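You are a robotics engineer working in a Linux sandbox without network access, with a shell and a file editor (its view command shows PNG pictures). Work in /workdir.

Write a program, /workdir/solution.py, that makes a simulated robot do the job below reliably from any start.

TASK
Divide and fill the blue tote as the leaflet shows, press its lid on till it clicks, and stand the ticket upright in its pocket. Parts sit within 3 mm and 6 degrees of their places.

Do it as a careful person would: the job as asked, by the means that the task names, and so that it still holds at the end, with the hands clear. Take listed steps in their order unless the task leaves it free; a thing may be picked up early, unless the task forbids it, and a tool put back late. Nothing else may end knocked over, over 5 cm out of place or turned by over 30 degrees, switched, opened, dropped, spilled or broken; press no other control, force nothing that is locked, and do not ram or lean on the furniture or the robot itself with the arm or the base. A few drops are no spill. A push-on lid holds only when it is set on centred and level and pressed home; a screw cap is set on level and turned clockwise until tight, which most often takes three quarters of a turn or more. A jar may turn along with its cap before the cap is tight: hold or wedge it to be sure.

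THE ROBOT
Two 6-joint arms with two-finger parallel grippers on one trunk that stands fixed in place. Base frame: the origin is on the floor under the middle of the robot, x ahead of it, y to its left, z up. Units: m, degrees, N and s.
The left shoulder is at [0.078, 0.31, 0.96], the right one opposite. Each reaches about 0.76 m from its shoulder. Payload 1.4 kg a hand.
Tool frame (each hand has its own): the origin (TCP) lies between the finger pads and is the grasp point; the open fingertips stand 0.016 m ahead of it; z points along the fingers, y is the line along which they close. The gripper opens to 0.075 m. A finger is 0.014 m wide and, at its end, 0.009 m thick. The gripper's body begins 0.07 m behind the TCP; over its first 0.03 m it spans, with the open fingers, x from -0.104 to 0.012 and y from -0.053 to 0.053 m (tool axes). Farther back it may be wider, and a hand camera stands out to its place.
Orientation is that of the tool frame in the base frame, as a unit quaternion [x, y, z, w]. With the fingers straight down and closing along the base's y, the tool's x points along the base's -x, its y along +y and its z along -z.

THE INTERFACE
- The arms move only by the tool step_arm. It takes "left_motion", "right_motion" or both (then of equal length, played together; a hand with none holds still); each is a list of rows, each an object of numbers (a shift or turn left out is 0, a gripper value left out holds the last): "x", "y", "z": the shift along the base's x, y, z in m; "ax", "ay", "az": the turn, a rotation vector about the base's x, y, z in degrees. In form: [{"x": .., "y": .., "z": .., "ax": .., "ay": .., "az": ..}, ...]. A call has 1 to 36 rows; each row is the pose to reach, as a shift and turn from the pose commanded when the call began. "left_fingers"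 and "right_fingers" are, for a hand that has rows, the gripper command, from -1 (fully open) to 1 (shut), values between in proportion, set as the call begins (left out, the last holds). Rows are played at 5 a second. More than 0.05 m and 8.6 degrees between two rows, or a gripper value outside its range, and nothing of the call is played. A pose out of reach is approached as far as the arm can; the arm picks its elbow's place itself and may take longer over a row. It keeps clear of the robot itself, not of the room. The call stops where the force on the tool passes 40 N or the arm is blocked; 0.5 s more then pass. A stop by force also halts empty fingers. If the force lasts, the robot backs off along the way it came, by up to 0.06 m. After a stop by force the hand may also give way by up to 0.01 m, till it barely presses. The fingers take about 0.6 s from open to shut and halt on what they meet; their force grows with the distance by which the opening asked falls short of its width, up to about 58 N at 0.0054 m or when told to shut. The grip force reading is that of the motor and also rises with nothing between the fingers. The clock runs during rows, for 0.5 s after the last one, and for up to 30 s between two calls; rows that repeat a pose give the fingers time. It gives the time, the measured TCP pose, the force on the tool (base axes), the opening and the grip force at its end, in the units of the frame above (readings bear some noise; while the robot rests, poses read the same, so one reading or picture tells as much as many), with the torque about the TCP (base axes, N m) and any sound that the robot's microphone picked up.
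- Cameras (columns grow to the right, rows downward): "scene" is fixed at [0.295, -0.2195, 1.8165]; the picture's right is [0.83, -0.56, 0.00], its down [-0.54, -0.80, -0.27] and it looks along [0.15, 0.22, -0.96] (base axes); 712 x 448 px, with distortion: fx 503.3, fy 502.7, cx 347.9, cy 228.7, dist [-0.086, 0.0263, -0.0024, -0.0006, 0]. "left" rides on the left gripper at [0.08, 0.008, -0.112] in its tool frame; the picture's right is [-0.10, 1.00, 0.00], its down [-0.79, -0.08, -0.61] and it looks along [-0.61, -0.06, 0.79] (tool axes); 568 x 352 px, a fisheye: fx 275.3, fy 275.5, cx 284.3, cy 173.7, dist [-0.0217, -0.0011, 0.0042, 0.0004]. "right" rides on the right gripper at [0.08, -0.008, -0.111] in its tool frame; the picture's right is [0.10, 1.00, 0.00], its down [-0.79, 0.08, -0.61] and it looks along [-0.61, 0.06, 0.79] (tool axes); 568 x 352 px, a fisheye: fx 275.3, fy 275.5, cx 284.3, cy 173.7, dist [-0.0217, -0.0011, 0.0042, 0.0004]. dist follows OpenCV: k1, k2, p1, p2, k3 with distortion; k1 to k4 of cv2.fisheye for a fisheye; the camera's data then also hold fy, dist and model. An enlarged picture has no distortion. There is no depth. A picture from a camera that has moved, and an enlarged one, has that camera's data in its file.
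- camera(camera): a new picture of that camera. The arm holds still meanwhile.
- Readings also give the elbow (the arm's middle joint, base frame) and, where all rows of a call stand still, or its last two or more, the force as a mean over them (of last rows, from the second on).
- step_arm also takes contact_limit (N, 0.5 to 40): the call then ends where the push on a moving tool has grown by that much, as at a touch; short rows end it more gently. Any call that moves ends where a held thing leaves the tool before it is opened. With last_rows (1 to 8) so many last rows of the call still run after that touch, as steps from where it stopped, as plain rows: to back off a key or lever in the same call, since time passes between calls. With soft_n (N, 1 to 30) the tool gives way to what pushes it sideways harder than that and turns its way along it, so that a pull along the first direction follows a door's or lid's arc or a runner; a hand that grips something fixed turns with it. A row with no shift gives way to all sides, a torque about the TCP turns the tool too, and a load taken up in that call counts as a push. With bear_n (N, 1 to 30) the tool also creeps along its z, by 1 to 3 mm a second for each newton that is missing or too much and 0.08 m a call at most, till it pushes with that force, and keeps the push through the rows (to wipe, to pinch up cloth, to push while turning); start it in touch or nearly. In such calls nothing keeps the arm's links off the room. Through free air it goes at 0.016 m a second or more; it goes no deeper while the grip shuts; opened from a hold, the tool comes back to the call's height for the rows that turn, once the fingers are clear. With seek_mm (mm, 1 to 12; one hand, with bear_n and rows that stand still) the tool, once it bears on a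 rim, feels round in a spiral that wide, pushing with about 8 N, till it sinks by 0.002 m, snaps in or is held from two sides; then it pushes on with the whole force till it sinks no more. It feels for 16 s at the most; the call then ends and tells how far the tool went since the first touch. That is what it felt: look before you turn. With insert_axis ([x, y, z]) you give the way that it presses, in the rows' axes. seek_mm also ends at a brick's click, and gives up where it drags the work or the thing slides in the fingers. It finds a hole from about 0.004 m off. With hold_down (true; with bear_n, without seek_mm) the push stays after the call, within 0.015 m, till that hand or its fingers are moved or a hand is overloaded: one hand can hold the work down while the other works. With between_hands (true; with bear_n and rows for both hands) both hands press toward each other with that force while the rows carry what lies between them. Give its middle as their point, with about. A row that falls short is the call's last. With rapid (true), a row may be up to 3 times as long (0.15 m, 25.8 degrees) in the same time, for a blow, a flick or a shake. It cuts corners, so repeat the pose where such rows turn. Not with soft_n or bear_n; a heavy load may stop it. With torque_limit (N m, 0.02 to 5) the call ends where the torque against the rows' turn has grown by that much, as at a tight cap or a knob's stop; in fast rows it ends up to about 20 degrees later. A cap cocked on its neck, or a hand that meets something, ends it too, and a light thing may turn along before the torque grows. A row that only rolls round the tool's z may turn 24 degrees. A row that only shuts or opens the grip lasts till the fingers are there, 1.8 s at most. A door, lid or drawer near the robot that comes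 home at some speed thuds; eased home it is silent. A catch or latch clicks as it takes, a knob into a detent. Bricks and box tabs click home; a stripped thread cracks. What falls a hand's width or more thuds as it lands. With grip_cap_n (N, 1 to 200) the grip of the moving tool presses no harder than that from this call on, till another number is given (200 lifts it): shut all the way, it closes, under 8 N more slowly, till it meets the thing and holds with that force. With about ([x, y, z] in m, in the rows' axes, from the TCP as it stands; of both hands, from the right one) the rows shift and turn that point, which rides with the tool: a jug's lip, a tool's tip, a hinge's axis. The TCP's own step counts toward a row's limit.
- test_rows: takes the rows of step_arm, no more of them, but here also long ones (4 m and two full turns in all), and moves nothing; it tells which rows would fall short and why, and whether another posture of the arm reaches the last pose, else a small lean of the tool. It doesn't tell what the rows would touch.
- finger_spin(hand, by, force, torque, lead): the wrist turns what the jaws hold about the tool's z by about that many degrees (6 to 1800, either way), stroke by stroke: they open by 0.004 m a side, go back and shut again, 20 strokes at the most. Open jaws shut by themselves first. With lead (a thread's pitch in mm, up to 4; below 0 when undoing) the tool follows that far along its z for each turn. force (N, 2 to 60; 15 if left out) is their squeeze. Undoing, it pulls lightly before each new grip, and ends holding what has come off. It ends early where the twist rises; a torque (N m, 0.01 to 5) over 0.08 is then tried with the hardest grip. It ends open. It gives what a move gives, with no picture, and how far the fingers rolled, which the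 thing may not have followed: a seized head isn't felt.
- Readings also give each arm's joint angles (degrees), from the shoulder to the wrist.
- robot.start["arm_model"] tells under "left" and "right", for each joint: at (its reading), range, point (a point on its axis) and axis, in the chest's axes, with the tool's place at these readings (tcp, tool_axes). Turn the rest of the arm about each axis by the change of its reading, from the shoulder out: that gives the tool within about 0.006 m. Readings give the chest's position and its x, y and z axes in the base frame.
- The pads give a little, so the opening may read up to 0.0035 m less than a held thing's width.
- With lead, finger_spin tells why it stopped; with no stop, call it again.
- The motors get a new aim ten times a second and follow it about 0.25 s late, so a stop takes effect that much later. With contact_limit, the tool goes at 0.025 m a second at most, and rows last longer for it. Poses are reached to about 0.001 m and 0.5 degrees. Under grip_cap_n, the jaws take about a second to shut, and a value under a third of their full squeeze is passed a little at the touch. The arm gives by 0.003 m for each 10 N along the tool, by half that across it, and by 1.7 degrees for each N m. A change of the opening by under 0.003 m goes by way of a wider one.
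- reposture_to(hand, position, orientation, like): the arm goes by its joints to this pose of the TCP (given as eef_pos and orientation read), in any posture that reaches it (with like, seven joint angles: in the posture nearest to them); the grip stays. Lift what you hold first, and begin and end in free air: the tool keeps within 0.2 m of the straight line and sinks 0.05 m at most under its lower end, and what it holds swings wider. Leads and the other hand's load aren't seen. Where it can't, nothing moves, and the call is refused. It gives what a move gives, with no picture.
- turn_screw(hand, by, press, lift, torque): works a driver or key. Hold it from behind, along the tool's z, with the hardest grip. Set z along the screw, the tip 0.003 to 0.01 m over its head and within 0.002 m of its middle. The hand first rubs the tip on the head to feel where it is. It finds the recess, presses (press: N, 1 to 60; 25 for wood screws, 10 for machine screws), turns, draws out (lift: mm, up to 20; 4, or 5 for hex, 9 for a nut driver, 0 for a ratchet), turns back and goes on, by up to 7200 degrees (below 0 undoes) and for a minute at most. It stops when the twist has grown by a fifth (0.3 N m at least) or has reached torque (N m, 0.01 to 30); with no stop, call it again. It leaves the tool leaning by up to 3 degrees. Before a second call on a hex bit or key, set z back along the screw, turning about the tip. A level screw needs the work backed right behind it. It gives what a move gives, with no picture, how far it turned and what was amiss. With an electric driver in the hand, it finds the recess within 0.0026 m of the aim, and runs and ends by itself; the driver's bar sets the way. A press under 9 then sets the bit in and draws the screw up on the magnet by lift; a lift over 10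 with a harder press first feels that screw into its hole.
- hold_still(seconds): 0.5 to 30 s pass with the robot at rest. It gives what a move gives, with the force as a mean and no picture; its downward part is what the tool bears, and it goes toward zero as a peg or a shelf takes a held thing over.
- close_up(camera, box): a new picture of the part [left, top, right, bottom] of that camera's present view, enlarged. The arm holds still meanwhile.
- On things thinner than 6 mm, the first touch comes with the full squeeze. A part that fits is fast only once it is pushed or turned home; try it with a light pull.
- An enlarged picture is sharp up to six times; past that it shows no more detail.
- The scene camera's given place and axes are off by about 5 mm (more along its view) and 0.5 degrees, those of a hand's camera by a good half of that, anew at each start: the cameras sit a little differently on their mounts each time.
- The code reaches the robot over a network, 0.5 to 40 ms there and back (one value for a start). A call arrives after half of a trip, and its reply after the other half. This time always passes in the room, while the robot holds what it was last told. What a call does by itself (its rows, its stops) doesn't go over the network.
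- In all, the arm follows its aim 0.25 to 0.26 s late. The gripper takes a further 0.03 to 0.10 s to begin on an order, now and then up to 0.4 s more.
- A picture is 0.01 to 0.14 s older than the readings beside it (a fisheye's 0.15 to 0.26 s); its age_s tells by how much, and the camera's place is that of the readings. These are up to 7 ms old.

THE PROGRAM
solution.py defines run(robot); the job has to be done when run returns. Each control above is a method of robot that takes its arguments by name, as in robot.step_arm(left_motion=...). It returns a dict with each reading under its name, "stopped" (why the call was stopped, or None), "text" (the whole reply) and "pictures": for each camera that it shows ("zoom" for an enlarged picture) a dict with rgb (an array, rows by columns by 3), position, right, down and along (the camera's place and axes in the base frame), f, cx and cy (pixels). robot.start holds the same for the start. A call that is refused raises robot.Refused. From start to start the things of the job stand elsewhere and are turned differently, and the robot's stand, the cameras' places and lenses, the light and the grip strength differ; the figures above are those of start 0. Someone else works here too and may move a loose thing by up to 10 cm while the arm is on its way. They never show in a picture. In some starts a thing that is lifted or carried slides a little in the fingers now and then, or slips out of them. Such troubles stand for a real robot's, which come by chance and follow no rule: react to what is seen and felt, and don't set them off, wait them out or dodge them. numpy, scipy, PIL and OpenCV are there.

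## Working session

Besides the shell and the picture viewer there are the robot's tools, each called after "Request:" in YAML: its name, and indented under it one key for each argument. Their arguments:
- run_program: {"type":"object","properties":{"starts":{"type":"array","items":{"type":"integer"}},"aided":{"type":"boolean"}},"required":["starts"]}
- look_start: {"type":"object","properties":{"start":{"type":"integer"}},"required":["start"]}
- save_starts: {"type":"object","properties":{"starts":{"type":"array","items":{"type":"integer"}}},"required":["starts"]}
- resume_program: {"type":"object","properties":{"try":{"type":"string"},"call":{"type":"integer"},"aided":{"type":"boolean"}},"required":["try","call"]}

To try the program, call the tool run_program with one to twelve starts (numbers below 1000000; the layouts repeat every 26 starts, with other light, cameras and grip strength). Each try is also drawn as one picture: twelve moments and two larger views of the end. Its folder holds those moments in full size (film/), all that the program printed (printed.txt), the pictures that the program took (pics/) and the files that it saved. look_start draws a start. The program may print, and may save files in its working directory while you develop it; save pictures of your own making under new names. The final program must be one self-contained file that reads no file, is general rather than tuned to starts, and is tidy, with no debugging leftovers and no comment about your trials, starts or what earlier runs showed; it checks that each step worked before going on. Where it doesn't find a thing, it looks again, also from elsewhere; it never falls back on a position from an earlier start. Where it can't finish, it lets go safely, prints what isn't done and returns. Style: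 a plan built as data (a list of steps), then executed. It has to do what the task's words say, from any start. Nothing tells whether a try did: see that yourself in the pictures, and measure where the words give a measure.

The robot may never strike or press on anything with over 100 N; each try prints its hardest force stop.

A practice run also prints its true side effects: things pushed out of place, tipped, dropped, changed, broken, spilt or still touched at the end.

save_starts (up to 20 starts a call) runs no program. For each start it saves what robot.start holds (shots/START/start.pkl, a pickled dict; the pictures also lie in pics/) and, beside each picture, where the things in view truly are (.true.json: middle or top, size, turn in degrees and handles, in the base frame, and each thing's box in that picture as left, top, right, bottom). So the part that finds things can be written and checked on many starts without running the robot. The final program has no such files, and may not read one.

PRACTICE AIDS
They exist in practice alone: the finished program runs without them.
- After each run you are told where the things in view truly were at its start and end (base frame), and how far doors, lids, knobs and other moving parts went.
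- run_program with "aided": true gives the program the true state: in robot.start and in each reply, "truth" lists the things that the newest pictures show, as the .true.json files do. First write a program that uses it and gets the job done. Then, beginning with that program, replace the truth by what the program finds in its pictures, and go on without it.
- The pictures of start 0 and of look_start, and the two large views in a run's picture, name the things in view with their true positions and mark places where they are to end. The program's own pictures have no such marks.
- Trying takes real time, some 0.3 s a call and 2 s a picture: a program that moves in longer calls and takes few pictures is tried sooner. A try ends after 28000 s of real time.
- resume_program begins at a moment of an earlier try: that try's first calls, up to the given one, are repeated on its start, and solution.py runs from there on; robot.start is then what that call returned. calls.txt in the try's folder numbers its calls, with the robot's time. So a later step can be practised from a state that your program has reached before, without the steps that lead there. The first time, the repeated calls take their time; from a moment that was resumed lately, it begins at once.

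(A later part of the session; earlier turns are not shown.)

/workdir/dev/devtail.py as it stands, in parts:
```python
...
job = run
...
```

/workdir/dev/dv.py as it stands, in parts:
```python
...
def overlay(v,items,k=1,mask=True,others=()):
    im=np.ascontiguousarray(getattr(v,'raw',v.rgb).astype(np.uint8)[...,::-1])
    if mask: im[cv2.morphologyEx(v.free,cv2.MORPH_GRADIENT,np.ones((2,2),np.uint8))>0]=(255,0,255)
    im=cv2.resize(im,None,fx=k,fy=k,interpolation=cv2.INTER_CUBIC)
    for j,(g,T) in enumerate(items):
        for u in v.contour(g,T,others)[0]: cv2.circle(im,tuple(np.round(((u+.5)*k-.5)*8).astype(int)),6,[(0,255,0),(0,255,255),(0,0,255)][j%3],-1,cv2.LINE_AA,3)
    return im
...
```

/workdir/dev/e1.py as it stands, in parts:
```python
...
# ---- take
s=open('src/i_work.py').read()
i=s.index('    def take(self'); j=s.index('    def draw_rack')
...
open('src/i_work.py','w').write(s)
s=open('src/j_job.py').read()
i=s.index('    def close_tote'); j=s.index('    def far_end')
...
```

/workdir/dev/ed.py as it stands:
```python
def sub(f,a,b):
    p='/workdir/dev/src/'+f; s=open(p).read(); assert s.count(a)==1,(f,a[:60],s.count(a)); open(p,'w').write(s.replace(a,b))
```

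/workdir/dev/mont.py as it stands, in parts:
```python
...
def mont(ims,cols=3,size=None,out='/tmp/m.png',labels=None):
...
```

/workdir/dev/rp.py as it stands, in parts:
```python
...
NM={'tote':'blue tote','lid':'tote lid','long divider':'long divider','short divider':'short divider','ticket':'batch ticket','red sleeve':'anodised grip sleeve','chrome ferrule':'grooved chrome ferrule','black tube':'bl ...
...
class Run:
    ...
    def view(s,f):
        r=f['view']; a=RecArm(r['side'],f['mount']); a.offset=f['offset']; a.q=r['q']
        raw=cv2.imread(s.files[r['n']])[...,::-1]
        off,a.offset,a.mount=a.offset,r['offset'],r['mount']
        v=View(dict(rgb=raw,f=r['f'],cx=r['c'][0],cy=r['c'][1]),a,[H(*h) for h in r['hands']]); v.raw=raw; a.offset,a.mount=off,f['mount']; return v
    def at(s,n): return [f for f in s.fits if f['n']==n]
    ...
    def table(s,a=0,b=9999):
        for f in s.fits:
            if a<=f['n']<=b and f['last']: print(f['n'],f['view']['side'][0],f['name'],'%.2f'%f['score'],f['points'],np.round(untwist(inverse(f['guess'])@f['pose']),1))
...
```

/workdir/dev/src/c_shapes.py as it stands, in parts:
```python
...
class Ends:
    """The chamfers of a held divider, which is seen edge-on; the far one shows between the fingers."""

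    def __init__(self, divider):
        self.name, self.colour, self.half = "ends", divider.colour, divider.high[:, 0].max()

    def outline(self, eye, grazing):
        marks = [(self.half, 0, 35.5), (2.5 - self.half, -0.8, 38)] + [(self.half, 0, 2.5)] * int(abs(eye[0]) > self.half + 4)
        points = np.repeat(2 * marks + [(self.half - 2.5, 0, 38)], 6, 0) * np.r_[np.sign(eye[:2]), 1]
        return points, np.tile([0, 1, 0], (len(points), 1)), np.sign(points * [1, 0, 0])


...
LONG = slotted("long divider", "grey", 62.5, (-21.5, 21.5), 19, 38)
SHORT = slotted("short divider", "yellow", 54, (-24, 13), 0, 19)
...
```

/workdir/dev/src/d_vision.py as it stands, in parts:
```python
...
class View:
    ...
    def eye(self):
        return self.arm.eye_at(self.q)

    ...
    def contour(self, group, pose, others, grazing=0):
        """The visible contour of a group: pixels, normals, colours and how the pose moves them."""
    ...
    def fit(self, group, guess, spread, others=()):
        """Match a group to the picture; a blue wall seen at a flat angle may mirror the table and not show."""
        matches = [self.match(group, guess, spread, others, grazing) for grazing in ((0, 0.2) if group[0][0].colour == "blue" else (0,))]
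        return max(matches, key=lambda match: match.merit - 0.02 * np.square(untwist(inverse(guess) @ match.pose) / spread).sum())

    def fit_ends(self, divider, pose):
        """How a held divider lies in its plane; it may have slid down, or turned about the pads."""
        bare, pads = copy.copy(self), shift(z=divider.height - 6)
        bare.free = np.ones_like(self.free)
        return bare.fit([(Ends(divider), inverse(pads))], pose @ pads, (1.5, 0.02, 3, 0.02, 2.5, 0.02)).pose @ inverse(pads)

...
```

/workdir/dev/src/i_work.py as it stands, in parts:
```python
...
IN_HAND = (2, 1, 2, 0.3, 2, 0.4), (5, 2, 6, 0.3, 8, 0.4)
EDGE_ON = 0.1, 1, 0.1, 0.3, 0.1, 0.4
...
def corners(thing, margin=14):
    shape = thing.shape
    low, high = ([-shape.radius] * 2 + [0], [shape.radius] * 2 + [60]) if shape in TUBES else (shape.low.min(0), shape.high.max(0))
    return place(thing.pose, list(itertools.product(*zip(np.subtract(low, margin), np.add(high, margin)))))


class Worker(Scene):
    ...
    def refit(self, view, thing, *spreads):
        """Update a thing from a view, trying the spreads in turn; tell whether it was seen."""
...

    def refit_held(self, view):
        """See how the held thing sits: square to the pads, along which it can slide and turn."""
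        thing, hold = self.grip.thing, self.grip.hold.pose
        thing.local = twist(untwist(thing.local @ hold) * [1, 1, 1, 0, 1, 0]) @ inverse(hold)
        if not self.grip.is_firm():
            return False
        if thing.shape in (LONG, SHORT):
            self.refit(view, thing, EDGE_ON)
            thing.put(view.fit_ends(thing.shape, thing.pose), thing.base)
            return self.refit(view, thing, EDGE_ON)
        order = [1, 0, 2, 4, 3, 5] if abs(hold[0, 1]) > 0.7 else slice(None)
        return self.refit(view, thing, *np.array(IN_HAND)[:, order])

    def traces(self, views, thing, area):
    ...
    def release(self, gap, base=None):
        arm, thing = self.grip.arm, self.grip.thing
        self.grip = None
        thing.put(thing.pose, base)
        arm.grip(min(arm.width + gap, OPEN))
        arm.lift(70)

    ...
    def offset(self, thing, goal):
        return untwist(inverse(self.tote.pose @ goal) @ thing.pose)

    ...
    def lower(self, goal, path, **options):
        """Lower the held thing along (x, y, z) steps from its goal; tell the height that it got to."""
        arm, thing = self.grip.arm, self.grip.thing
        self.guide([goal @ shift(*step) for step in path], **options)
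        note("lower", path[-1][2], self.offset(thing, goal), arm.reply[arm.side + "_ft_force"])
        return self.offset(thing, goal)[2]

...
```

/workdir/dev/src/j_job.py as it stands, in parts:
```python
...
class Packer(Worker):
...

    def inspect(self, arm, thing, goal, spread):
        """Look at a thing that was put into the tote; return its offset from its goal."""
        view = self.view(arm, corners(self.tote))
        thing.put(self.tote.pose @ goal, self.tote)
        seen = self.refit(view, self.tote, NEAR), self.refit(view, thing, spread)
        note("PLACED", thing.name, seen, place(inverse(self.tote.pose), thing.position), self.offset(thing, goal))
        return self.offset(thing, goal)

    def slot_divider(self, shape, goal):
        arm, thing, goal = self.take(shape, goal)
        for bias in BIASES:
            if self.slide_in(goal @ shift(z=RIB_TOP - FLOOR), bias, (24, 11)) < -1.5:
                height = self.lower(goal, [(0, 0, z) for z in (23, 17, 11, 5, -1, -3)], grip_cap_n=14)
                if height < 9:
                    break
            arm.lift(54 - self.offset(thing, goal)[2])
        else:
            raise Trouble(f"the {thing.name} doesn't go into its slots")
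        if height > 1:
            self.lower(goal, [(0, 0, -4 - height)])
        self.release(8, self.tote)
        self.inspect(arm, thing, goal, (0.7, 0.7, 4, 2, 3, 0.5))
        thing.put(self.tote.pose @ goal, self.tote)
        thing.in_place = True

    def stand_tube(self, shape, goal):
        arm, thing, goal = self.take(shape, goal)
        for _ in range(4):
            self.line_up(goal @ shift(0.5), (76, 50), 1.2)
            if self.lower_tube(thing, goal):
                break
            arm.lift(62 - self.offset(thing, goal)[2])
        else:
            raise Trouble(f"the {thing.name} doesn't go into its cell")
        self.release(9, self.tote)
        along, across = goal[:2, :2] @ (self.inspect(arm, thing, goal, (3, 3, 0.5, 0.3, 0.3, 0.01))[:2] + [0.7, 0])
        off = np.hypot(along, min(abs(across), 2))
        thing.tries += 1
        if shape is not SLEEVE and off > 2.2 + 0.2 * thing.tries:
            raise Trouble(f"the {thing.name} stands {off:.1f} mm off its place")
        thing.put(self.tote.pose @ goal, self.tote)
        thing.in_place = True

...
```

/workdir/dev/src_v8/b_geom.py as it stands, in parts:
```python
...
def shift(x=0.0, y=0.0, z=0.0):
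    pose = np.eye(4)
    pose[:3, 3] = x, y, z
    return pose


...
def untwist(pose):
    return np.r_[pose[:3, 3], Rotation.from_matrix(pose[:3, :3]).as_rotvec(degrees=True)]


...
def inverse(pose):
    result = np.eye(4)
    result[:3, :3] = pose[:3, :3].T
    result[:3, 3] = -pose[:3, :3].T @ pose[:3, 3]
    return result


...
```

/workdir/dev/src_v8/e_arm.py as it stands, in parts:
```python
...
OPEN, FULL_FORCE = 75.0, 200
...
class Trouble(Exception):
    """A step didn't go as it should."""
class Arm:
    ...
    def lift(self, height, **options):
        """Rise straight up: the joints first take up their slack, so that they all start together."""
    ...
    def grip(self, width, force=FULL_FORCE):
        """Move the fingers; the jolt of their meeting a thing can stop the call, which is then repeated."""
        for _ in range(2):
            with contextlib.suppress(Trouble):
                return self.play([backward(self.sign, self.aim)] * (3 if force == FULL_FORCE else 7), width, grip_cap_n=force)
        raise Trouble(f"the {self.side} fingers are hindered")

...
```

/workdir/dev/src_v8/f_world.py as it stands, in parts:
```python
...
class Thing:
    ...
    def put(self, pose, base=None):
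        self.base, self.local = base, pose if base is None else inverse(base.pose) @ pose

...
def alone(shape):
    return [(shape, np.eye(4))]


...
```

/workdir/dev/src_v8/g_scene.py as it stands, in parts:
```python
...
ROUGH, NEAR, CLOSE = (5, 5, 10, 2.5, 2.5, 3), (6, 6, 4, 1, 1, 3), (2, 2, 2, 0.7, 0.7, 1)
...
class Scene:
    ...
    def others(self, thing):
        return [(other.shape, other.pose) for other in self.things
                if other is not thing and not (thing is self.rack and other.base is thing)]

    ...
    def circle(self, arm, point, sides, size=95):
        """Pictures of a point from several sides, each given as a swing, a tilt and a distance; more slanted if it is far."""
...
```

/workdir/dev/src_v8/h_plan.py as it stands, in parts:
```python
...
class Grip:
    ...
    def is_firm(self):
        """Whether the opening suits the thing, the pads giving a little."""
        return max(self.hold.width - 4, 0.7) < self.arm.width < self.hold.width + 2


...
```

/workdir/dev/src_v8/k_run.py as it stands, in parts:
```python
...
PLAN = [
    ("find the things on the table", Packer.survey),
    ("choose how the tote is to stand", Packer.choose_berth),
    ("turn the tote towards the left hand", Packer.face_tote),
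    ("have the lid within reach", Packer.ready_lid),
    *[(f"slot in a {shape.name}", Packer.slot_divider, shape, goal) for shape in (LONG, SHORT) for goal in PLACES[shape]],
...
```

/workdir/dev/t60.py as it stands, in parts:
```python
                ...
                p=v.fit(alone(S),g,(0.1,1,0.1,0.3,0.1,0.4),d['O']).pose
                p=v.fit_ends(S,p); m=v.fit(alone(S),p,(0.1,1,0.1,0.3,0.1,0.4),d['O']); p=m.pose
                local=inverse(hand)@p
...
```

```bash
cd /workdir/dev; python3 - <<'E'
from ed import sub
sub('d_vision.py','''    def fit_ends(self, divider, pose):
        """How a held divider lies in its plane; it may have slid down, or turned about the pads."""''','''    def fit_ends(self, divider, pose, spread, others):
        """How a divider that is seen edge-on lies in its plane; it turns about where the pads hold it."""''')
sub('d_vision.py','pose @ pads, (1.5, 0.02, 3, 0.02, 2.5, 0.02)).pose','pose @ pads, spread, others).pose')
sub('c_shapes.py','''    """The chamfers of a held divider, which is seen edge-on; the far one shows between the fingers."""''','''    """The chamfers of a divider that is seen edge-on; the far one shows between the fingers."""''')
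sub('c_shapes.py',"(self.half - 2.5, 0, 38)], 6, 0)","(self.half - 2.5, 0, 38)], 8, 0)")
E
cat > t61.py <<'E'
from rp import *
import sys
ims=[];L=[]
for run in sys.argv[1:]:
    R=Run(run)
    for f in R.fits:
        if f['name'] in('long divider','short divider') and f['spread'][0]==0.7:
            v=R.view(f); S=f['G'][0][0]; out=[]
            for dz in 0,-6,-12:
                g=f['guess']@shift(z=dz)
                m=v.fit(alone(S),g,(0.1,1,0.1,0.3,0.1,0.4),f['O'])
                p=v.fit_ends(S,m.pose,(0.4,0.02,6,0.02,0.7,0.02),f['O'])
                m=v.fit(alone(S),p,(0.1,1,0.1,0.3,0.1,0.4),f['O'])
                out+=[untwist(inverse(f['guess'])@m.pose)[[0,1,2,4]],'%.2f'%m.score,m.points]
            print(f['n'],*out); 
            im=overlay(v,[],1); v.free[:]=1
            for u in v.contour([(Ends(S),np.eye(4))],f['guess'],f['O'])[0]: cv2.circle(im,tuple(u.astype(int)),1,(0,0,255),-1)
            ims.append(im)
mont(ims,4,400)
E
python3 t61.py 037_start130 037_start136
```

```text
95 [ 0.07 -0.46  0.91 -0.47] 0.98 167 [ 0.13 -0.42  0.8  -0.52] 0.99 165 [  0.    -0.39 -12.     0.  ] 0.98 73
116 [ 0.1  -0.46  0.31 -0.67] 0.98 162 [ 0.17 -0.43  0.23 -0.71] 0.98 163 [  0.    -0.44 -12.    -0.  ] 0.98 74
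136 [ 0.21 -0.55  0.5  -0.8 ] 1.00 138 [ 0.26 -0.52  0.43 -0.83] 1.00 138 [  0.    -0.77 -12.     0.  ] 1.00 81
168 [ 0.29 -0.31 -0.2  -0.82] 0.98 141 [-0.   -0.32 -6.   -0.  ] 0.89 128 [  0.    -0.43 -12.    -0.  ] 0.90 108
71 [ 0.15 -1.36  0.83 -0.62] 0.94 173 [ 0.21 -1.21  0.71 -0.66] 0.86 173 [  0.    -1.04 -12.    -0.  ] 0.95 74
89 [ 0.15 -1.11  0.63 -0.67] 0.99 177 [ 0.2  -1.04  0.47 -0.69] 0.99 176 [  0.    -0.89 -12.    -0.  ] 0.96 74
316 [0.29 0.35 2.44 0.02] 0.89 156 [0.25 0.24 2.35 0.07] 0.87 156 [ -0.37   0.72 -18.65   0.02] 0.96 108
335 [-0.15  0.68  0.97  0.82] 0.76 163 [-0.2   0.58  0.8   0.85] 0.77 159 [ -0.     1.08 -12.     0.  ] 0.86 104
```

View /tmp/m.png

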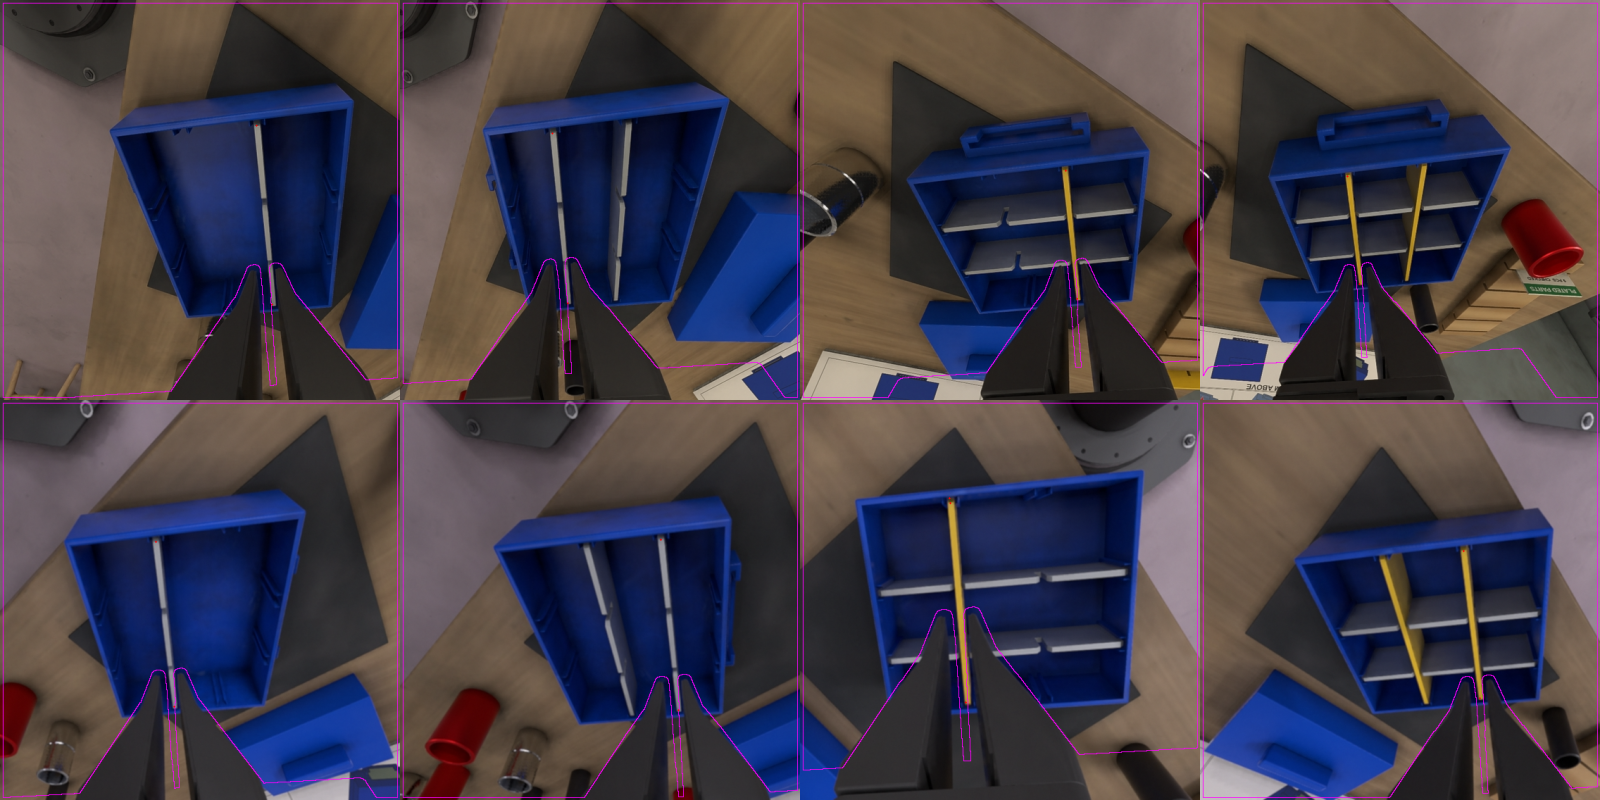

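```bash
cd /workdir/dev; python3 - <<'E'
from ed import sub
sub('i_work.py','''        if not self.grip.is_firm():
            return False
        if thing.shape in (LONG, SHORT):
            self.refit(view, thing, EDGE_ON)
            thing.put(view.fit_ends(thing.shape, thing.pose), thing.base)
            return self.refit(view, thing, EDGE_ON)
        order = [1, 0, 2, 4, 3, 5] if abs(hold[0, 1]) > 0.7 else slice(None)
        return self.refit(view, thing, *np.array(IN_HAND)[:, order])
''','''        if thing.shape in (LONG, SHORT):
            return self.grip.is_firm() and self.refit_divider(view, thing, (1.5, 0.02, 3, 0.02, 2.5, 0.02))
        order = [1, 0, 2, 4, 3, 5] if abs(hold[0, 1]) > 0.7 else slice(None)
        return self.grip.is_firm() and self.refit(view, thing, *np.array(IN_HAND)[:, order])
''')
sub('i_work.py','''    def refit_held(self''','''    def refit_divider(self, view, divider, spread):
        """A divider is seen edge-on: its sides tell where its plane is, and its ends how it lies in that plane."""
        self.refit(view, divider, EDGE_ON)
        divider.put(view.fit_ends(divider.shape, divider.pose, spread, self.others(divider)), divider.base)
        return self.refit(view, divider, EDGE_ON)

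    def refit_held(self''')
sub('j_job.py','''    def inspect(self, arm, thing, goal, spread):
        """Look at a thing that was put into the tote; return its offset from its goal."""
        view = self.view(arm, corners(self.tote))
        thing.put(self.tote.pose @ goal, self.tote)
        seen = self.refit(view, self.tote, NEAR), self.refit(view, thing, spread)
''','''    def inspect(self, arm, thing, goal, refit, spread):
        """Look at a thing that was put into the tote; return its offset from its goal."""
        view = self.view(arm, corners(self.tote))
        thing.put(self.tote.pose @ goal, self.tote)
        thing.tries += 1
        seen = self.refit(view, self.tote, NEAR), refit(view, thing, spread)
''')
sub('j_job.py','''grip_cap_n=14)
                if height < 9:
                    break
            arm.lift(54 - self.offset(thing, goal)[2])
''','''grip_cap_n=14)
                if height < 16:
                    break
            arm.lift(54 - self.offset(thing, goal)[2], grip_cap_n=FULL_FORCE)
''')
sub('j_job.py','''            self.lower(goal, [(0, 0, -4 - height)])
        self.release(8, self.tote)
        self.inspect(arm, thing, goal, (0.7, 0.7, 4, 2, 3, 0.5))
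''','''            self.lower(goal, [(0, 0, -4 - min(height, 6))])
        self.release(8, self.tote)
        _, aside, height = self.inspect(arm, thing, goal, self.refit_divider, (0.4, 0.02, 6, 0.02, 1, 0.02))[:3]
        if max(height, 1.5 * abs(aside)) > 3 + 2 * thing.tries:
            raise Trouble(f"the {thing.name} isn't home in its slots")
''')
sub('j_job.py','(self.inspect(arm, thing, goal, (3, 3,','(self.inspect(arm, thing, goal, self.refit, (3, 3,')
sub('j_job.py','''        thing.tries += 1
        if shape is not''','''        if shape is not''')
E
sed -i "s/p=v.fit_ends(S,p);/p=v.fit_ends(S,p,(1.5, 0.02, 3, 0.02, 2.5, 0.02),d['O']);/" t60.py; python3 t60.py 037_start130 | tail -3
cat > x17.py <<'E'
LOUD=('FOUND','RELAY','DROP','FEW','DRAW')
def main(robot):
    del PLAN[8:]
    job(robot)
E
sh build.sh x17.py; python3 lint.py | grep -v "unused local"
```

```text
147 s new old -0.9  0.9  now  1.8  2.1  pitch -1.1 true  1.1 score 0.94
156 s     old -0.1  2.4  now  1.2  1.4  pitch -3.2 true  2.7 score 0.96
037_start130 [1.04 1.38 0.28] [0.5  0.58 0.31] [1.91 2.36 0.84]
1683 solution.py
unused globals ['save', 'restore']
```

Request:
run_program:
  starts: [136,130,106,15,16,17]
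  aided: true

```text
start 136: the program ran to its end; ended at 307 s after 130 calls; force stops 0; side effects: none; picture: runs/038_start136/film.png
truly, at the start (base frame, m): blue tote middle [0.388, 0.071, 0.765], turned 92.0 degrees; long divider middle [0.378, 0.329, 0.765], turned -85.0 degrees; short divider middle [0.454, 0.335, 0.765], turned -85.0 degrees; long divider middle [0.416, 0.332, 0.765], turned -85.0 degrees; short divider middle [0.491, 0.338, 0.765], turned -85.0 degrees; blacked spacer tube middle [0.373, 0.231, 0.77], turned -172.0 degrees; blacked spacer tube middle [0.499, -0.127, 0.77], turned 80.0 degrees; blacked spacer tube middle [0.485, -0.208, 0.77], turned 168.0 degrees; grooved chrome ferrule middle [0.417, -0.107, 0.77], turned 13.0 degrees; grooved chrome ferrule middle [0.37, -0.294, 0.77], turned -103.0 degrees; grooved chrome ferrule middle [0.61, 0.253, 0.77], turned -61.0 degrees; anodised grip sleeve middle [0.395, -0.238, 0.77], turned 15.0 degrees; anodised grip sleeve middle [0.624, -0.056, 0.77], turned -34.0 degrees; anodised grip sleeve middle [0.357, -0.101, 0.77], turned 100.0 degrees; batch ticket middle [0.34, 0.325, 0.768], turned -85.0 degrees; tote lid middle [0.594, 0.09, 0.767], turned -90.0 degrees
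truly, at the end (base frame, m): blue tote middle [0.387, 0.082, 0.765], turned 146.0 degrees; long divider middle [0.377, 0.067, 0.766], turned 146.0 degrees; short divider middle [0.402, 0.065, 0.766], turned -124.0 degrees; long divider middle [0.397, 0.097, 0.766], turned 146.0 degrees; short divider middle [0.366, 0.089, 0.766], turned -124.0 degrees; blacked spacer tube middle [0.373, 0.231, 0.77], turned -172.0 degrees; blacked spacer tube middle [0.499, -0.127, 0.77], turned 80.0 degrees; blacked spacer tube middle [0.485, -0.208, 0.77], turned 168.0 degrees; grooved chrome ferrule middle [0.417, -0.107, 0.77], turned 13.0 degrees; grooved chrome ferrule middle [0.37, -0.294, 0.77], turned -103.0 degrees; grooved chrome ferrule middle [0.61, 0.253, 0.77], turned -61.0 degrees; anodised grip sleeve middle [0.395, -0.238, 0.77], turned 15.0 degrees; anodised grip sleeve middle [0.624, -0.056, 0.77], turned -34.0 degrees; anodised grip sleeve middle [0.357, -0.101, 0.77], turned 100.0 degrees; batch ticket middle [0.338, 0.324, 0.768], turned -85.0 degrees; tote lid middle [0.594, 0.09, 0.767], turned -90.0 degrees
The tote is filled and shut, and the ticket stands in its pocket.
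calls 130 time 307.3

start 130: the program ran to its end; ended at 383 s after 167 calls; force stops 0; side effects: none; picture: runs/038_start130/film.png
truly, at the start (base frame, m): blue tote middle [0.452, -0.001, 0.765], turned 16.0 degrees; long divider middle [0.476, 0.22, 0.765], turned -76.0 degrees; short divider middle [0.549, 0.238, 0.765], turned -76.0 degrees; long divider middle [0.513, 0.229, 0.765], turned -76.0 degrees; short divider middle [0.586, 0.247, 0.765], turned -76.0 degrees; blacked spacer tube middle [0.526, 0.115, 0.77], turned -104.0 degrees; blacked spacer tube middle [0.527, -0.427, 0.77], turned 141.0 degrees; blacked spacer tube middle [0.522, -0.165, 0.77], turned -121.0 degrees; grooved chrome ferrule middle [0.469, -0.13, 0.77], turned -27.0 degrees; grooved chrome ferrule middle [0.469, -0.22, 0.77], turned 127.0 degrees; grooved chrome ferrule middle [0.589, -0.254, 0.77], turned -9.0 degrees; anodised grip sleeve middle [0.596, -0.377, 0.77], turned 52.0 degrees; anodised grip sleeve middle [0.396, 0.128, 0.77], turned 105.0 degrees; anodised grip sleeve middle [0.445, -0.35, 0.77], turned 115.0 degrees; batch ticket middle [0.439, 0.211, 0.768], turned -76.0 degrees; tote lid middle [0.653, -0.009, 0.767], turned -92.0 degrees
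truly, at the end (base frame, m): blue tote middle [0.44, -0.002, 0.765], turned -57.0 degrees; long divider middle [0.456, 0.008, 0.766], turned -57.0 degrees; short divider middle [0.433, 0.018, 0.766], turned 33.0 degrees; long divider middle [0.425, -0.013, 0.766], turned -57.0 degrees; short divider middle [0.457, -0.017, 0.766], turned 33.0 degrees; blacked spacer tube middle [0.526, 0.115, 0.77], turned -104.0 degrees; blacked spacer tube middle [0.527, -0.427, 0.77], turned 141.0 degrees; blacked spacer tube middle [0.522, -0.165, 0.77], turned -121.0 degrees; grooved chrome ferrule middle [0.469, -0.13, 0.77], turned -27.0 degrees; grooved chrome ferrule middle [0.469, -0.22, 0.77], turned 127.0 degrees; grooved chrome ferrule middle [0.589, -0.254, 0.77], turned -9.0 degrees; anodised grip sleeve middle [0.596, -0.377, 0.77], turned 52.0 degrees; anodised grip sleeve middle [0.396, 0.128, 0.77], turned 105.0 degrees; anodised grip sleeve middle [0.445, -0.35, 0.77], turned 115.0 degrees; batch ticket middle [0.429, 0.201, 0.768], turned -71.0 degrees; tote lid middle [0.614, 0.016, 0.769], turned -67.0 degrees
#47 RELAY lid [655.8 -22.1 740. ] [613.   -0.1 740. ] right 47
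#72 DRAW 2 [inf inf 5.8 7.1 5.5 6.9 4.9 5.8 4.8]
#77 DRAW [-0.2  0.9  0.3 -0.2  0.   0.2]
The tote is filled and shut, and the ticket stands in its pocket.
calls 167 time 382.9

start 106: the program ran to its end; ended at 363 s after 149 calls; force stops 0; side effects: none; picture: runs/038_start106/film.png
truly, at the start (base frame, m): blue tote middle [0.372, 0.063, 0.765], turned -3.0 degrees; long divider middle [0.355, 0.266, 0.765], turned -95.0 degrees; short divider middle [0.431, 0.258, 0.765], turned -95.0 degrees; long divider middle [0.393, 0.262, 0.765], turned -95.0 degrees; short divider middle [0.469, 0.255, 0.765], turned -95.0 degrees; blacked spacer tube middle [0.399, -0.188, 0.77], turned 169.0 degrees; blacked spacer tube middle [0.388, -0.099, 0.77], turned 46.0 degrees; blacked spacer tube middle [0.333, -0.132, 0.77], turned 115.0 degrees; grooved chrome ferrule middle [0.405, -0.358, 0.77], turned 140.0 degrees; grooved chrome ferrule middle [0.342, -0.367, 0.77], turned 125.0 degrees; grooved chrome ferrule middle [0.299, -0.285, 0.77], turned 142.0 degrees; anodised grip sleeve middle [0.457, -0.172, 0.77], turned 98.0 degrees; anodised grip sleeve middle [0.32, -0.211, 0.77], turned 78.0 degrees; anodised grip sleeve middle [0.61, -0.228, 0.77], turned 177.0 degrees; batch ticket middle [0.318, 0.269, 0.768], turned -95.0 degrees; tote lid middle [0.543, 0.039, 0.767], turned -178.0 degrees
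truly, at the end (base frame, m): blue tote middle [0.377, 0.061, 0.765], turned -35.0 degrees; long divider middle [0.366, 0.046, 0.766], turned 145.0 degrees; short divider middle [0.362, 0.077, 0.766], turned 55.0 degrees; long divider middle [0.387, 0.076, 0.766], turned 145.0 degrees; short divider middle [0.397, 0.053, 0.766], turned 55.0 degrees; blacked spacer tube middle [0.399, -0.188, 0.77], turned 169.0 degrees; blacked spacer tube middle [0.388, -0.099, 0.77], turned 46.0 degrees; blacked spacer tube middle [0.333, -0.132, 0.77], turned 115.0 degrees; grooved chrome ferrule middle [0.405, -0.358, 0.77], turned 140.0 degrees; grooved chrome ferrule middle [0.342, -0.367, 0.77], turned 125.0 degrees; grooved chrome ferrule middle [0.299, -0.285, 0.77], turned 142.0 degrees; anodised grip sleeve middle [0.457, -0.172, 0.77], turned 98.0 degrees; anodised grip sleeve middle [0.32, -0.211, 0.77], turned 78.0 degrees; anodised grip sleeve middle [0.61, -0.228, 0.77], turned 177.0 degrees; batch ticket middle [0.316, 0.269, 0.768], turned -95.0 degrees; tote lid middle [0.543, 0.039, 0.767], turned -178.0 degrees
The tote is filled and shut, and the ticket stands in its pocket.
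calls 149 time 363.1

start 15: the program ran to its end; ended at 327 s after 139 calls; force stops 0; side effects: none; picture: runs/038_start15/film.png
truly, at the start (base frame, m): blue tote middle [0.338, 0.015, 0.765], turned 11.0 degrees; long divider middle [0.409, 0.268, 0.765], turned -113.0 degrees; short divider middle [0.479, 0.238, 0.765], turned -113.0 degrees; long divider middle [0.444, 0.253, 0.765], turned -113.0 degrees; short divider middle [0.514, 0.223, 0.765], turned -113.0 degrees; blacked spacer tube middle [0.551, -0.157, 0.77], turned 34.0 degrees; blacked spacer tube middle [0.25, -0.212, 0.77], turned 96.0 degrees; blacked spacer tube middle [0.389, -0.244, 0.77], turned -75.0 degrees; grooved chrome ferrule middle [0.408, -0.148, 0.77], turned 59.0 degrees; grooved chrome ferrule middle [0.262, -0.275, 0.77], turned -118.0 degrees; grooved chrome ferrule middle [0.33, -0.137, 0.77], turned 103.0 degrees; anodised grip sleeve middle [0.282, -0.396, 0.77], turned -131.0 degrees; anodised grip sleeve middle [0.482, -0.335, 0.77], turned -124.0 degrees; anodised grip sleeve middle [0.384, -0.348, 0.77], turned 153.0 degrees; batch ticket middle [0.374, 0.282, 0.768], turned -113.0 degrees; tote lid middle [0.494, 0.04, 0.767], turned -90.0 degrees
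truly, at the end (base frame, m): blue tote middle [0.337, 0.016, 0.765], turned -29.0 degrees; long divider middle [0.346, 0.032, 0.766], turned 151.0 degrees; short divider middle [0.321, 0.031, 0.766], turned 61.0 degrees; long divider middle [0.328, 0.0, 0.766], turned 151.0 degrees; short divider middle [0.358, 0.01, 0.766], turned 61.0 degrees; blacked spacer tube middle [0.551, -0.157, 0.77], turned 34.0 degrees; blacked spacer tube middle [0.25, -0.212, 0.77], turned 96.0 degrees; blacked spacer tube middle [0.389, -0.244, 0.77], turned -75.0 degrees; grooved chrome ferrule middle [0.408, -0.148, 0.77], turned 59.0 degrees; grooved chrome ferrule middle [0.262, -0.275, 0.77], turned -118.0 degrees; grooved chrome ferrule middle [0.33, -0.137, 0.77], turned 103.0 degrees; anodised grip sleeve middle [0.282, -0.396, 0.77], turned -131.0 degrees; anodised grip sleeve middle [0.482, -0.335, 0.77], turned -124.0 degrees; anodised grip sleeve middle [0.384, -0.348, 0.77], turned 153.0 degrees; batch ticket middle [0.377, 0.281, 0.768], turned -113.0 degrees; tote lid middle [0.494, 0.04, 0.767], turned -90.0 degrees
The tote is filled and shut, and the ticket stands in its pocket.
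calls 139 time 327.1

start 16: the program ran to its end; ended at 565 s after 260 calls; force stops 0; side effects: none; picture: runs/038_start16/film.png
truly, at the start (base frame, m): blue tote middle [0.366, 0.076, 0.765], turned 60.0 degrees; long divider middle [0.325, 0.281, 0.765], turned -93.0 degrees; short divider middle [0.401, 0.278, 0.765], turned -93.0 degrees; long divider middle [0.363, 0.279, 0.765], turned -93.0 degrees; short divider middle [0.439, 0.276, 0.765], turned -93.0 degrees; blacked spacer tube middle [0.309, -0.209, 0.77], turned -2.0 degrees; blacked spacer tube middle [0.355, -0.235, 0.77], turned -75.0 degrees; blacked spacer tube middle [0.371, -0.185, 0.77], turned 57.0 degrees; grooved chrome ferrule middle [0.589, -0.144, 0.77], turned 48.0 degrees; grooved chrome ferrule middle [0.487, -0.144, 0.77], turned 45.0 degrees; grooved chrome ferrule middle [0.545, -0.083, 0.77], turned 27.0 degrees; anodised grip sleeve middle [0.521, -0.301, 0.77], turned 29.0 degrees; anodised grip sleeve middle [0.551, -0.019, 0.77], turned 115.0 degrees; anodised grip sleeve middle [0.433, -0.225, 0.77], turned 15.0 degrees; batch ticket middle [0.287, 0.283, 0.768], turned -93.0 degrees; tote lid middle [0.557, 0.126, 0.767], turned -1.0 degrees
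truly, at the end (base frame, m): blue tote middle [0.362, 0.088, 0.765], turned 145.0 degrees; long divider middle [0.369, 0.101, 0.769], turned -24.0 degrees; short divider middle [0.379, -0.092, 0.761], turned -124.0 degrees; long divider middle [0.352, 0.073, 0.766], turned -35.0 degrees; short divider middle [0.44, 0.276, 0.765], turned -93.0 degrees; blacked spacer tube middle [0.309, -0.209, 0.77], turned -2.0 degrees; blacked spacer tube middle [0.355, -0.235, 0.77], turned -75.0 degrees; blacked spacer tube middle [0.371, -0.185, 0.77], turned 57.0 degrees; grooved chrome ferrule middle [0.589, -0.144, 0.77], turned 48.0 degrees; grooved chrome ferrule middle [0.487, -0.144, 0.77], turned 45.0 degrees; grooved chrome ferrule middle [0.545, -0.083, 0.77], turned 27.0 degrees; anodised grip sleeve middle [0.521, -0.301, 0.77], turned 29.0 degrees; anodised grip sleeve middle [0.551, -0.019, 0.77], turned 115.0 degrees; anodised grip sleeve middle [0.433, -0.225, 0.77], turned 15.0 degrees; batch ticket middle [0.288, 0.283, 0.768], turned -93.0 degrees; tote lid middle [0.557, 0.126, 0.767], turned -1.0 degrees
Trouble while trying to slot in a short divider: the short divider doesn't go into its slots
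Trouble while trying to slot in a short divider: the short divider doesn't go into its slots
Trouble while trying to slot in a short divider: the short divider isn't seen in the fingers
Trouble while trying to slot in a short divider: the short divider isn't seen in the fingers
Trouble while trying to slot in a short divider: the short divider isn't seen in the fingers
Trouble while trying to slot in a short divider: the short divider isn't seen in the fingers
Trouble while trying to slot in a short divider: the short divider isn't seen in the fingers
Not done: slot in a short divider
calls 260 time 565.4

start 17: the program ran to its end; ended at 339 s after 152 calls; force stops 0; side effects: none; picture: runs/038_start17/film.png
truly, at the start (base frame, m): blue tote middle [0.405, 0.043, 0.765], turned 177.0 degrees; long divider middle [0.452, 0.227, 0.765], turned -60.0 degrees; short divider middle [0.518, 0.265, 0.765], turned -60.0 degrees; long divider middle [0.485, 0.246, 0.765], turned -60.0 degrees; short divider middle [0.551, 0.284, 0.765], turned -60.0 degrees; blacked spacer tube middle [0.42, -0.153, 0.77], turned 37.0 degrees; blacked spacer tube middle [0.361, -0.244, 0.77], turned -152.0 degrees; blacked spacer tube middle [0.499, -0.128, 0.77], turned -141.0 degrees; grooved chrome ferrule middle [0.368, -0.117, 0.77], turned -161.0 degrees; grooved chrome ferrule middle [0.511, -0.198, 0.77], turned 62.0 degrees; grooved chrome ferrule middle [0.586, -0.174, 0.77], turned -21.0 degrees; anodised grip sleeve middle [0.503, -0.307, 0.77], turned 46.0 degrees; anodised grip sleeve middle [0.591, -0.079, 0.77], turned -149.0 degrees; anodised grip sleeve middle [0.417, -0.27, 0.77], turned -114.0 degrees; batch ticket middle [0.419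, 0.208, 0.768], turned -60.0 degrees; tote lid middle [0.599, 0.038, 0.767], turned -95.0 degrees
truly, at the end (base frame, m): blue tote middle [0.407, 0.041, 0.765], turned 142.0 degrees; long divider middle [0.395, 0.026, 0.766], turned -39.0 degrees; short divider middle [0.42, 0.023, 0.766], turned -129.0 degrees; long divider middle [0.418, 0.055, 0.766], turned -38.0 degrees; short divider middle [0.386, 0.049, 0.766], turned -128.0 degrees; blacked spacer tube middle [0.42, -0.153, 0.77], turned 37.0 degrees; blacked spacer tube middle [0.361, -0.244, 0.77], turned -152.0 degrees; blacked spacer tube middle [0.499, -0.128, 0.77], turned -141.0 degrees; grooved chrome ferrule middle [0.368, -0.117, 0.77], turned -161.0 degrees; grooved chrome ferrule middle [0.511, -0.198, 0.77], turned 62.0 degrees; grooved chrome ferrule middle [0.586, -0.174, 0.77], turned -21.0 degrees; anodised grip sleeve middle [0.503, -0.307, 0.77], turned 46.0 degrees; anodised grip sleeve middle [0.591, -0.079, 0.77], turned -149.0 degrees; anodised grip sleeve middle [0.417, -0.27, 0.77], turned -114.0 degrees; batch ticket middle [0.42, 0.211, 0.768], turned -61.0 degrees; tote lid middle [0.599, 0.038, 0.767], turned -95.0 degrees
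The tote is filled and shut, and the ticket stands in its pocket.
calls 152 time 339.4
```

```bash
cd /workdir/dev; for s in 136 130 106 15 17; do grep -E "lower|PLACED" ../runs/038_start$s/notes.txt | awk '{if($2=="lower"){gsub(/[\[\]]/," "); printf "%s:%s ", substr($3,1,3),$6} else {gsub(/[\[\]]/," "); printf "(%s %s) | ", $11,$12}}'; echo; done; grep -v miss ../runs/038_start16/notes.txt | sed -n '/TAKE long/,$p' | cut -c1-150 | head -40; python3 -c "
from rp import *
R=Run('038_start16'); R.table(70,105)"
```

```text
-8:0.6 -8:-7.4 -3:1.8 -5.:1.8 (-0.9 0.6) | -8:-8. -3:1.1 -5.:1.1 (-1.2 0.5) | -8:-7.9 -3:1. (0.6 -0.3) | -8:-8.8 -3:1. (0.8 -0.) | 
-8:-6.8 -3:0.7 (-0.6 0.7) | -8:-8.9 -3:0.6 (-0.6 0.5) | -8:2.7 -8:-8. -3:2.1 -6.:2.1 (-0.8 0.5) | -8:1.1 -8:1.6 -8:-6. -3:1.3 -5.:0.9 (0.3 0.4) | 
-8:-4. -3:0.9 (-0.5 -0.) | -8:-7.9 -3:1.4 -5.:0.4 (-0.4 0.3) | -8:-8.2 -3:1.4 -5.:0.8 (0.5 0.6) | -8:-7.4 -3:1.1 -5.:1.1 (1.1 0.5) | 
-8:-9. -3:0.5 (-0.6 0.7) | -8:1.2 -8:-7.4 -3:1.1 -5.:1.1 (-0.8 0.5) | -8:-6.4 -3:1.6 -5.:0.9 (0.4 0.2) | -8:-8.6 -3:1.9 -5.:1.9 (1.3 0.7) | 
-8:-9.1 -3:0.9 (-1.1 0.7) | -8:1.1 -8:-8.3 -3:0.8 (-0.4 0.6) | -8:-8.8 -3:2.6 -6.:1.4 (-0.2 0.8) | -8:-7.5 -3:1.6 -5.:0.9 (0.1 0.7) | 
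#46 TAKE long divider left 10 3.1
#49 hover rack [-0.1  4.3 -5.  -1.3  0.  -0. ]
#51 hover rack [ 0.6  0.6 -0.9 -0.2  0.  -0.1]
#52 down [ 0.7  1.7 -0.  -0.3  0.  -0.2]
#53 width 1.5
#56 hover tote [ 2.1  0.8  1.5  0.6 -0.5 -0.2]
#58 hover tote [-1.3  0.5 -2.6 -0.  -0.4  0.1]
#60 hover tote [ 1.   1.8  2.3  0.1  0.5 -0.2]
#62 hover tote [ 1.7  0.1 -2.6  0.1  0.3  0.1]
#64 hover tote [ 0.1 -1.2 -0.5  0.1 -0.   0. ]
#66 hover tote [ 0.1 -1.  -1.8  0.1 -0.  -0. ]
#68 hover tote [-0.4 -0.2 -2.6 -0.1 -0.3 -0. ]
#69 lower -8 [ 0.1  0.3 -7.8 -0.3 -0.3 -0.1] [0.7, 1.3, 1.7]
#70 lower -3 [-0.1  0.6 -0.6 -0.1  0.1 -0. ] [0.9, -0.7, 4.3]
#73 PLACED long divider (True, True) [-0.3 13.7  4.4] [-0.3  0.7  0.4  0.4  0.7 -0.3]
#73 TAKE long divider left 10 3.2
#75 hover rack [-1.   1.8 -3.5 -0.9 -0.1  0.1]
#77 hover rack [-0.2 -0.3 -0.3 -0.   0.3  0.3]
#78 down [-0.4  0.8 -0.3 -0.2  0.3  0. ]
#79 width 1.5
#82 hover tote [ 0.7 -1.7  2.4 -0.5  0.1 -0.4]
#84 hover tote [-1.6 -1.5 -2.8 -0.5  0.1 -0.1]
#86 hover tote [-0.7 -1.1 -0.9 -0.2 -0.2  0.1]
#88 hover tote [ 0.7 -0.7 -4.4  0.1  0.8 -0.1]
#90 hover tote [ 0.4  0.  -0.7 -0.  -0.2 -0.1]
#91 lower -8 [-3.   0.1  0.  -0.   0.6  0.2] [-1.8, 0.9, 6.9]
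#94 hover tote [ 0.2 -0.6 -0.8  0.2  0.1  0.1]
#96 hover tote [ 0.9 -0.4 -2.7  0.   0.6  0.2]
#97 lower -8 [-1.9 -0.1 -2.9 -0.1  0.4  0.3] [0.2, 0.2, 5.7]
#98 lower -3 [ 5.1 -0.7 16.   0.1 -0.8  0.2] [-0.6, 0.3, 11.4]
#101 hover tote [ 0.8  0.7  0.7 -0.3 -0.1  1.3]
#103 hover tote [ 0.3 -0.2  0.5 -0.1 -0.6 -0.1]
#104 lower -8 [ 2.6 -0.4 -7.3 -0.  -0.3  0.1] [0.2, -0.1, 1.8]
#105 lower -3 [-0.5 -0.6 13.1 -0.1  0.3  0.2] [0.6, -0.7, 12.8]
#106 lower -10 [ 0.3 -0.6 12.8 -0.1  0.1  0.2] [-1.0, 0.5, 16.7]
#109 PLACED long divider (True, True) [  0.1 -22.   -3.1] [-0.1 -2.  -7.1  0.3  0.1  0.7]
#109 TAKE short divider left 10 4.8
#111 hover rack [-0.   2.4 -1.8 -1.1 -0.   0.2]
#113 hover rack [ 0.8 -1.3  2.5 -0.1  0.3  0.1]
#114 down [ 0.3 -0.4  0.2 -0.2  0.3 -0. ]
73 l tote 0.97 450 [-0.  -0.9  0.6 -0.1  0.   0.1]
73 l long divider 0.65 173 [ 0.   0.7 -0.   0.3 -0.  -0.3]
73 l ends 1.00 24 [ 0.1 -0.   0.4  0.   0.7  0. ]
73 l long divider 0.65 173 [ 0.   0.1 -0.   0.1 -0.  -0.1]
75 l rack 0.74 713 [-0.4  0.1 -0.6 -0.2  0.2  0.1]
75 l short divider 0.99 164 [-0.  0.  0. -0. -0. -0.]
75 l short divider 0.99 168 [ 0.  0.  0. -0. -0.  0.]
75 l long divider 0.52 111 [-0.4 -0.  -0.   0.1 -0.  -0. ]
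75 l ticket 0.25 68 [-0.   0.  -0.  -0.2 -0.  -0. ]
75 l rack 0.74 714 [ 0.   0.  -0.1 -0.7  0.6 -0. ]
75 l short divider 0.99 164 [ 0.  0.  0. -0. -0. -0.]
75 l short divider 0.99 168 [-0.  0.  0. -0. -0.  0.]
75 l long divider 0.49 113 [-0.2 -0.  -0.   0.  -0.  -0. ]
75 l ticket 0.25 68 [ 0.   0.  -0.  -0.1 -0.  -0. ]
75 l rack 0.74 714 [ 0.  -0.  -0.  -0.7  0.6  0. ]
77 l rack 0.75 727 [ 0.1  0.4  0.2  0.  -0.   0. ]
77 l short divider 0.98 163 [ 0.  0. -0. -0. -0.  0.]
77 l short divider 0.99 166 [-0.  0.  0. -0. -0.  0.]
77 l long divider 0.48 155 [-0.  -0.  -0.   0.1 -0.  -0. ]
77 l ticket 0.47 52 [ 0.   0.  -0.  -0.1 -0.  -0. ]
77 l rack 0.75 727 [ 0.  -0.   0.  -0.7  0.5 -0. ]
77 l short divider 0.98 163 [ 0.  0. -0. -0.  0.  0.]
77 l short divider 0.99 166 [-0.  0.  0.  0. -0.  0.]
77 l long divider 0.49 155 [-0.  -0.  -0.   0.1 -0.  -0. ]
77 l ticket 0.47 52 [ 0.  0.  0. -0. -0. -0.]
77 l rack 0.75 727 [-0.  -0.  -0.  -0.6  0.5  0. ]
82 l long divider 0.93 110 [ 0.   0.1  0.  -0.1  0.  -0.4]
82 l ends 0.57 56 [0.3 0.  0.5 0.  0.4 0. ]
82 l long divider 0.94 110 [ 0.   0.   0.  -0.1  0.   0. ]
82 l tote 0.90 540 [ 0.  -0.3 -0.6 -0.1 -0.   0. ]
84 l long divider 0.93 108 [ 0.  -0.2  0.  -0.2  0.  -0.4]
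84 l ends 0.57 56 [-0.  -0.  -0.1  0.  -0.  -0. ]
84 l long divider 0.92 108 [ 0.  -0.1  0.  -0.  -0.  -0. ]
84 l tote 0.90 528 [-0.4  0.2 -0.3 -0.   0.1 -0. ]
86 l long divider 0.92 108 [ 0.  -0.1  0.  -0.2  0.  -0.3]
86 l ends 0.57 56 [-0.   0.  -0.1  0.   0.1 -0. ]
86 l long divider 0.92 109 [ 0. -0.  0. -0.  0. -0.]
86 l tote 0.90 532 [ 0.6  0.5  0.2  0.1 -0.1 -0.1]
88 l long divider 0.93 109 [ 0.  -0.1  0.  -0.2  0.  -0.4]
88 l ends 0.61 56 [ 1.4 -0.  -3.9  0.   0.7 -0. ]
88 l long divider 0.95 112 [ 0.  -0.2  0.   0.1  0.  -0. ]
88 l tote 0.90 532 [-0.8 -0.4  0.5 -0.   0.1  0. ]
90 l long divider 0.94 113 [ 0.  -0.   0.   0.   0.  -0.3]
90 l ends 0.57 56 [ 0.  -0.  -0.1  0.  -0.  -0. ]
90 l long divider 0.94 113 [ 0. -0.  0.  0. -0. -0.]
90 l tote 0.91 534 [ 1.1 -0.3 -0.6 -0.  -0.2 -0. ]
94 l long divider 0.95 114 [ 0.  -0.   0.   0.   0.  -0.3]
94 l ends 0.59 56 [ 0.3  0.  -0.9  0.   0.2 -0. ]
94 l long divider 0.94 116 [ 0.  -0.1  0.   0.1 -0.  -0. ]
94 l tote 0.91 539 [-0.3  0.4 -0.   0.   0.  -0. ]
96 l long divider 0.93 115 [ 0.   0.1  0.   0.1  0.  -0.3]
96 l ends 0.60 56 [ 0.8 -0.  -2.3  0.   0.4 -0. ]
96 l long divider 0.93 116 [ 0.  -0.1  0.   0.1  0.  -0. ]
96 l tote 0.91 533 [-0.3 -0.4  0.6 -0.1  0.1  0. ]
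101 l long divider 0.67 117 [-0.   0.1 -0.  -0.1  0.   0.7]
101 l ends 0.29 56 [ 0.6  0.   0.8  0.  -0.2  0. ]
101 l long divider 0.69 116 [-0.   0.1 -0.  -0.   0.   0.2]
101 l tote 0.90 544 [-0.4  0.3  0.1  0.1  0.  -0. ]
103 l long divider 0.68 114 [-0.  -0.  -0.   0.   0.   0.7]
103 l ends 0.29 56 [-0.  -0.  -0.2  0.  -0.5  0. ]
103 l long divider 0.69 115 [-0.   0.1 -0.  -0.   0.   0.2]
103 l tote 0.90 536 [ 0.6 -0.5 -0.4 -0.1 -0.1  0.1]
```

```bash
cd /workdir/dev; cat > a10.py <<'E'
from rp import *
import sys
R=Run(sys.argv[1]); ims=[]; ns=list(map(int,sys.argv[2:]))
for n in ns:
    F=R.at(n); v=R.view(F[0]); im=overlay(v,[],1,mask=False); v.free[:]=1
    e=[f for f in F if f['name']=='ends'][0]; d=[f for f in F if 'divider' in f['name']][-1]; S=d['G'][0][0]
    for u in v.contour([(Ends(S),np.eye(4))],d['pose'],d['O'])[0]: cv2.circle(im,tuple(u.astype(int)),1,(0,0,255),-1)
    ims.append(im[60:560,90:400]); print(n,[ (t['centre'],t['yaw'],t['tilt'],t['foot_top_z']) for t in d['view']['truth'] if t['name']==NM[S.name] and t['centre'][2]>0.767])
mont(ims,len(ns) if len(ns)<5 else 3,1600//min(len(ns),4),labels=ns)
E
python3 a10.py 038_start16 86 88 101 109
```

```text
86 [([0.373, 0.104, 0.812], -35.0, 1, [0.793, 0.832])]
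88 [([0.373, 0.104, 0.813], -35.0, 1, [0.793, 0.832])]
101 [([0.37, 0.109, 0.833], -35.0, 17, [0.797, 0.869])]
109 [([0.368, 0.109, 0.786], -36.0, 21, [0.746, 0.826])]
```

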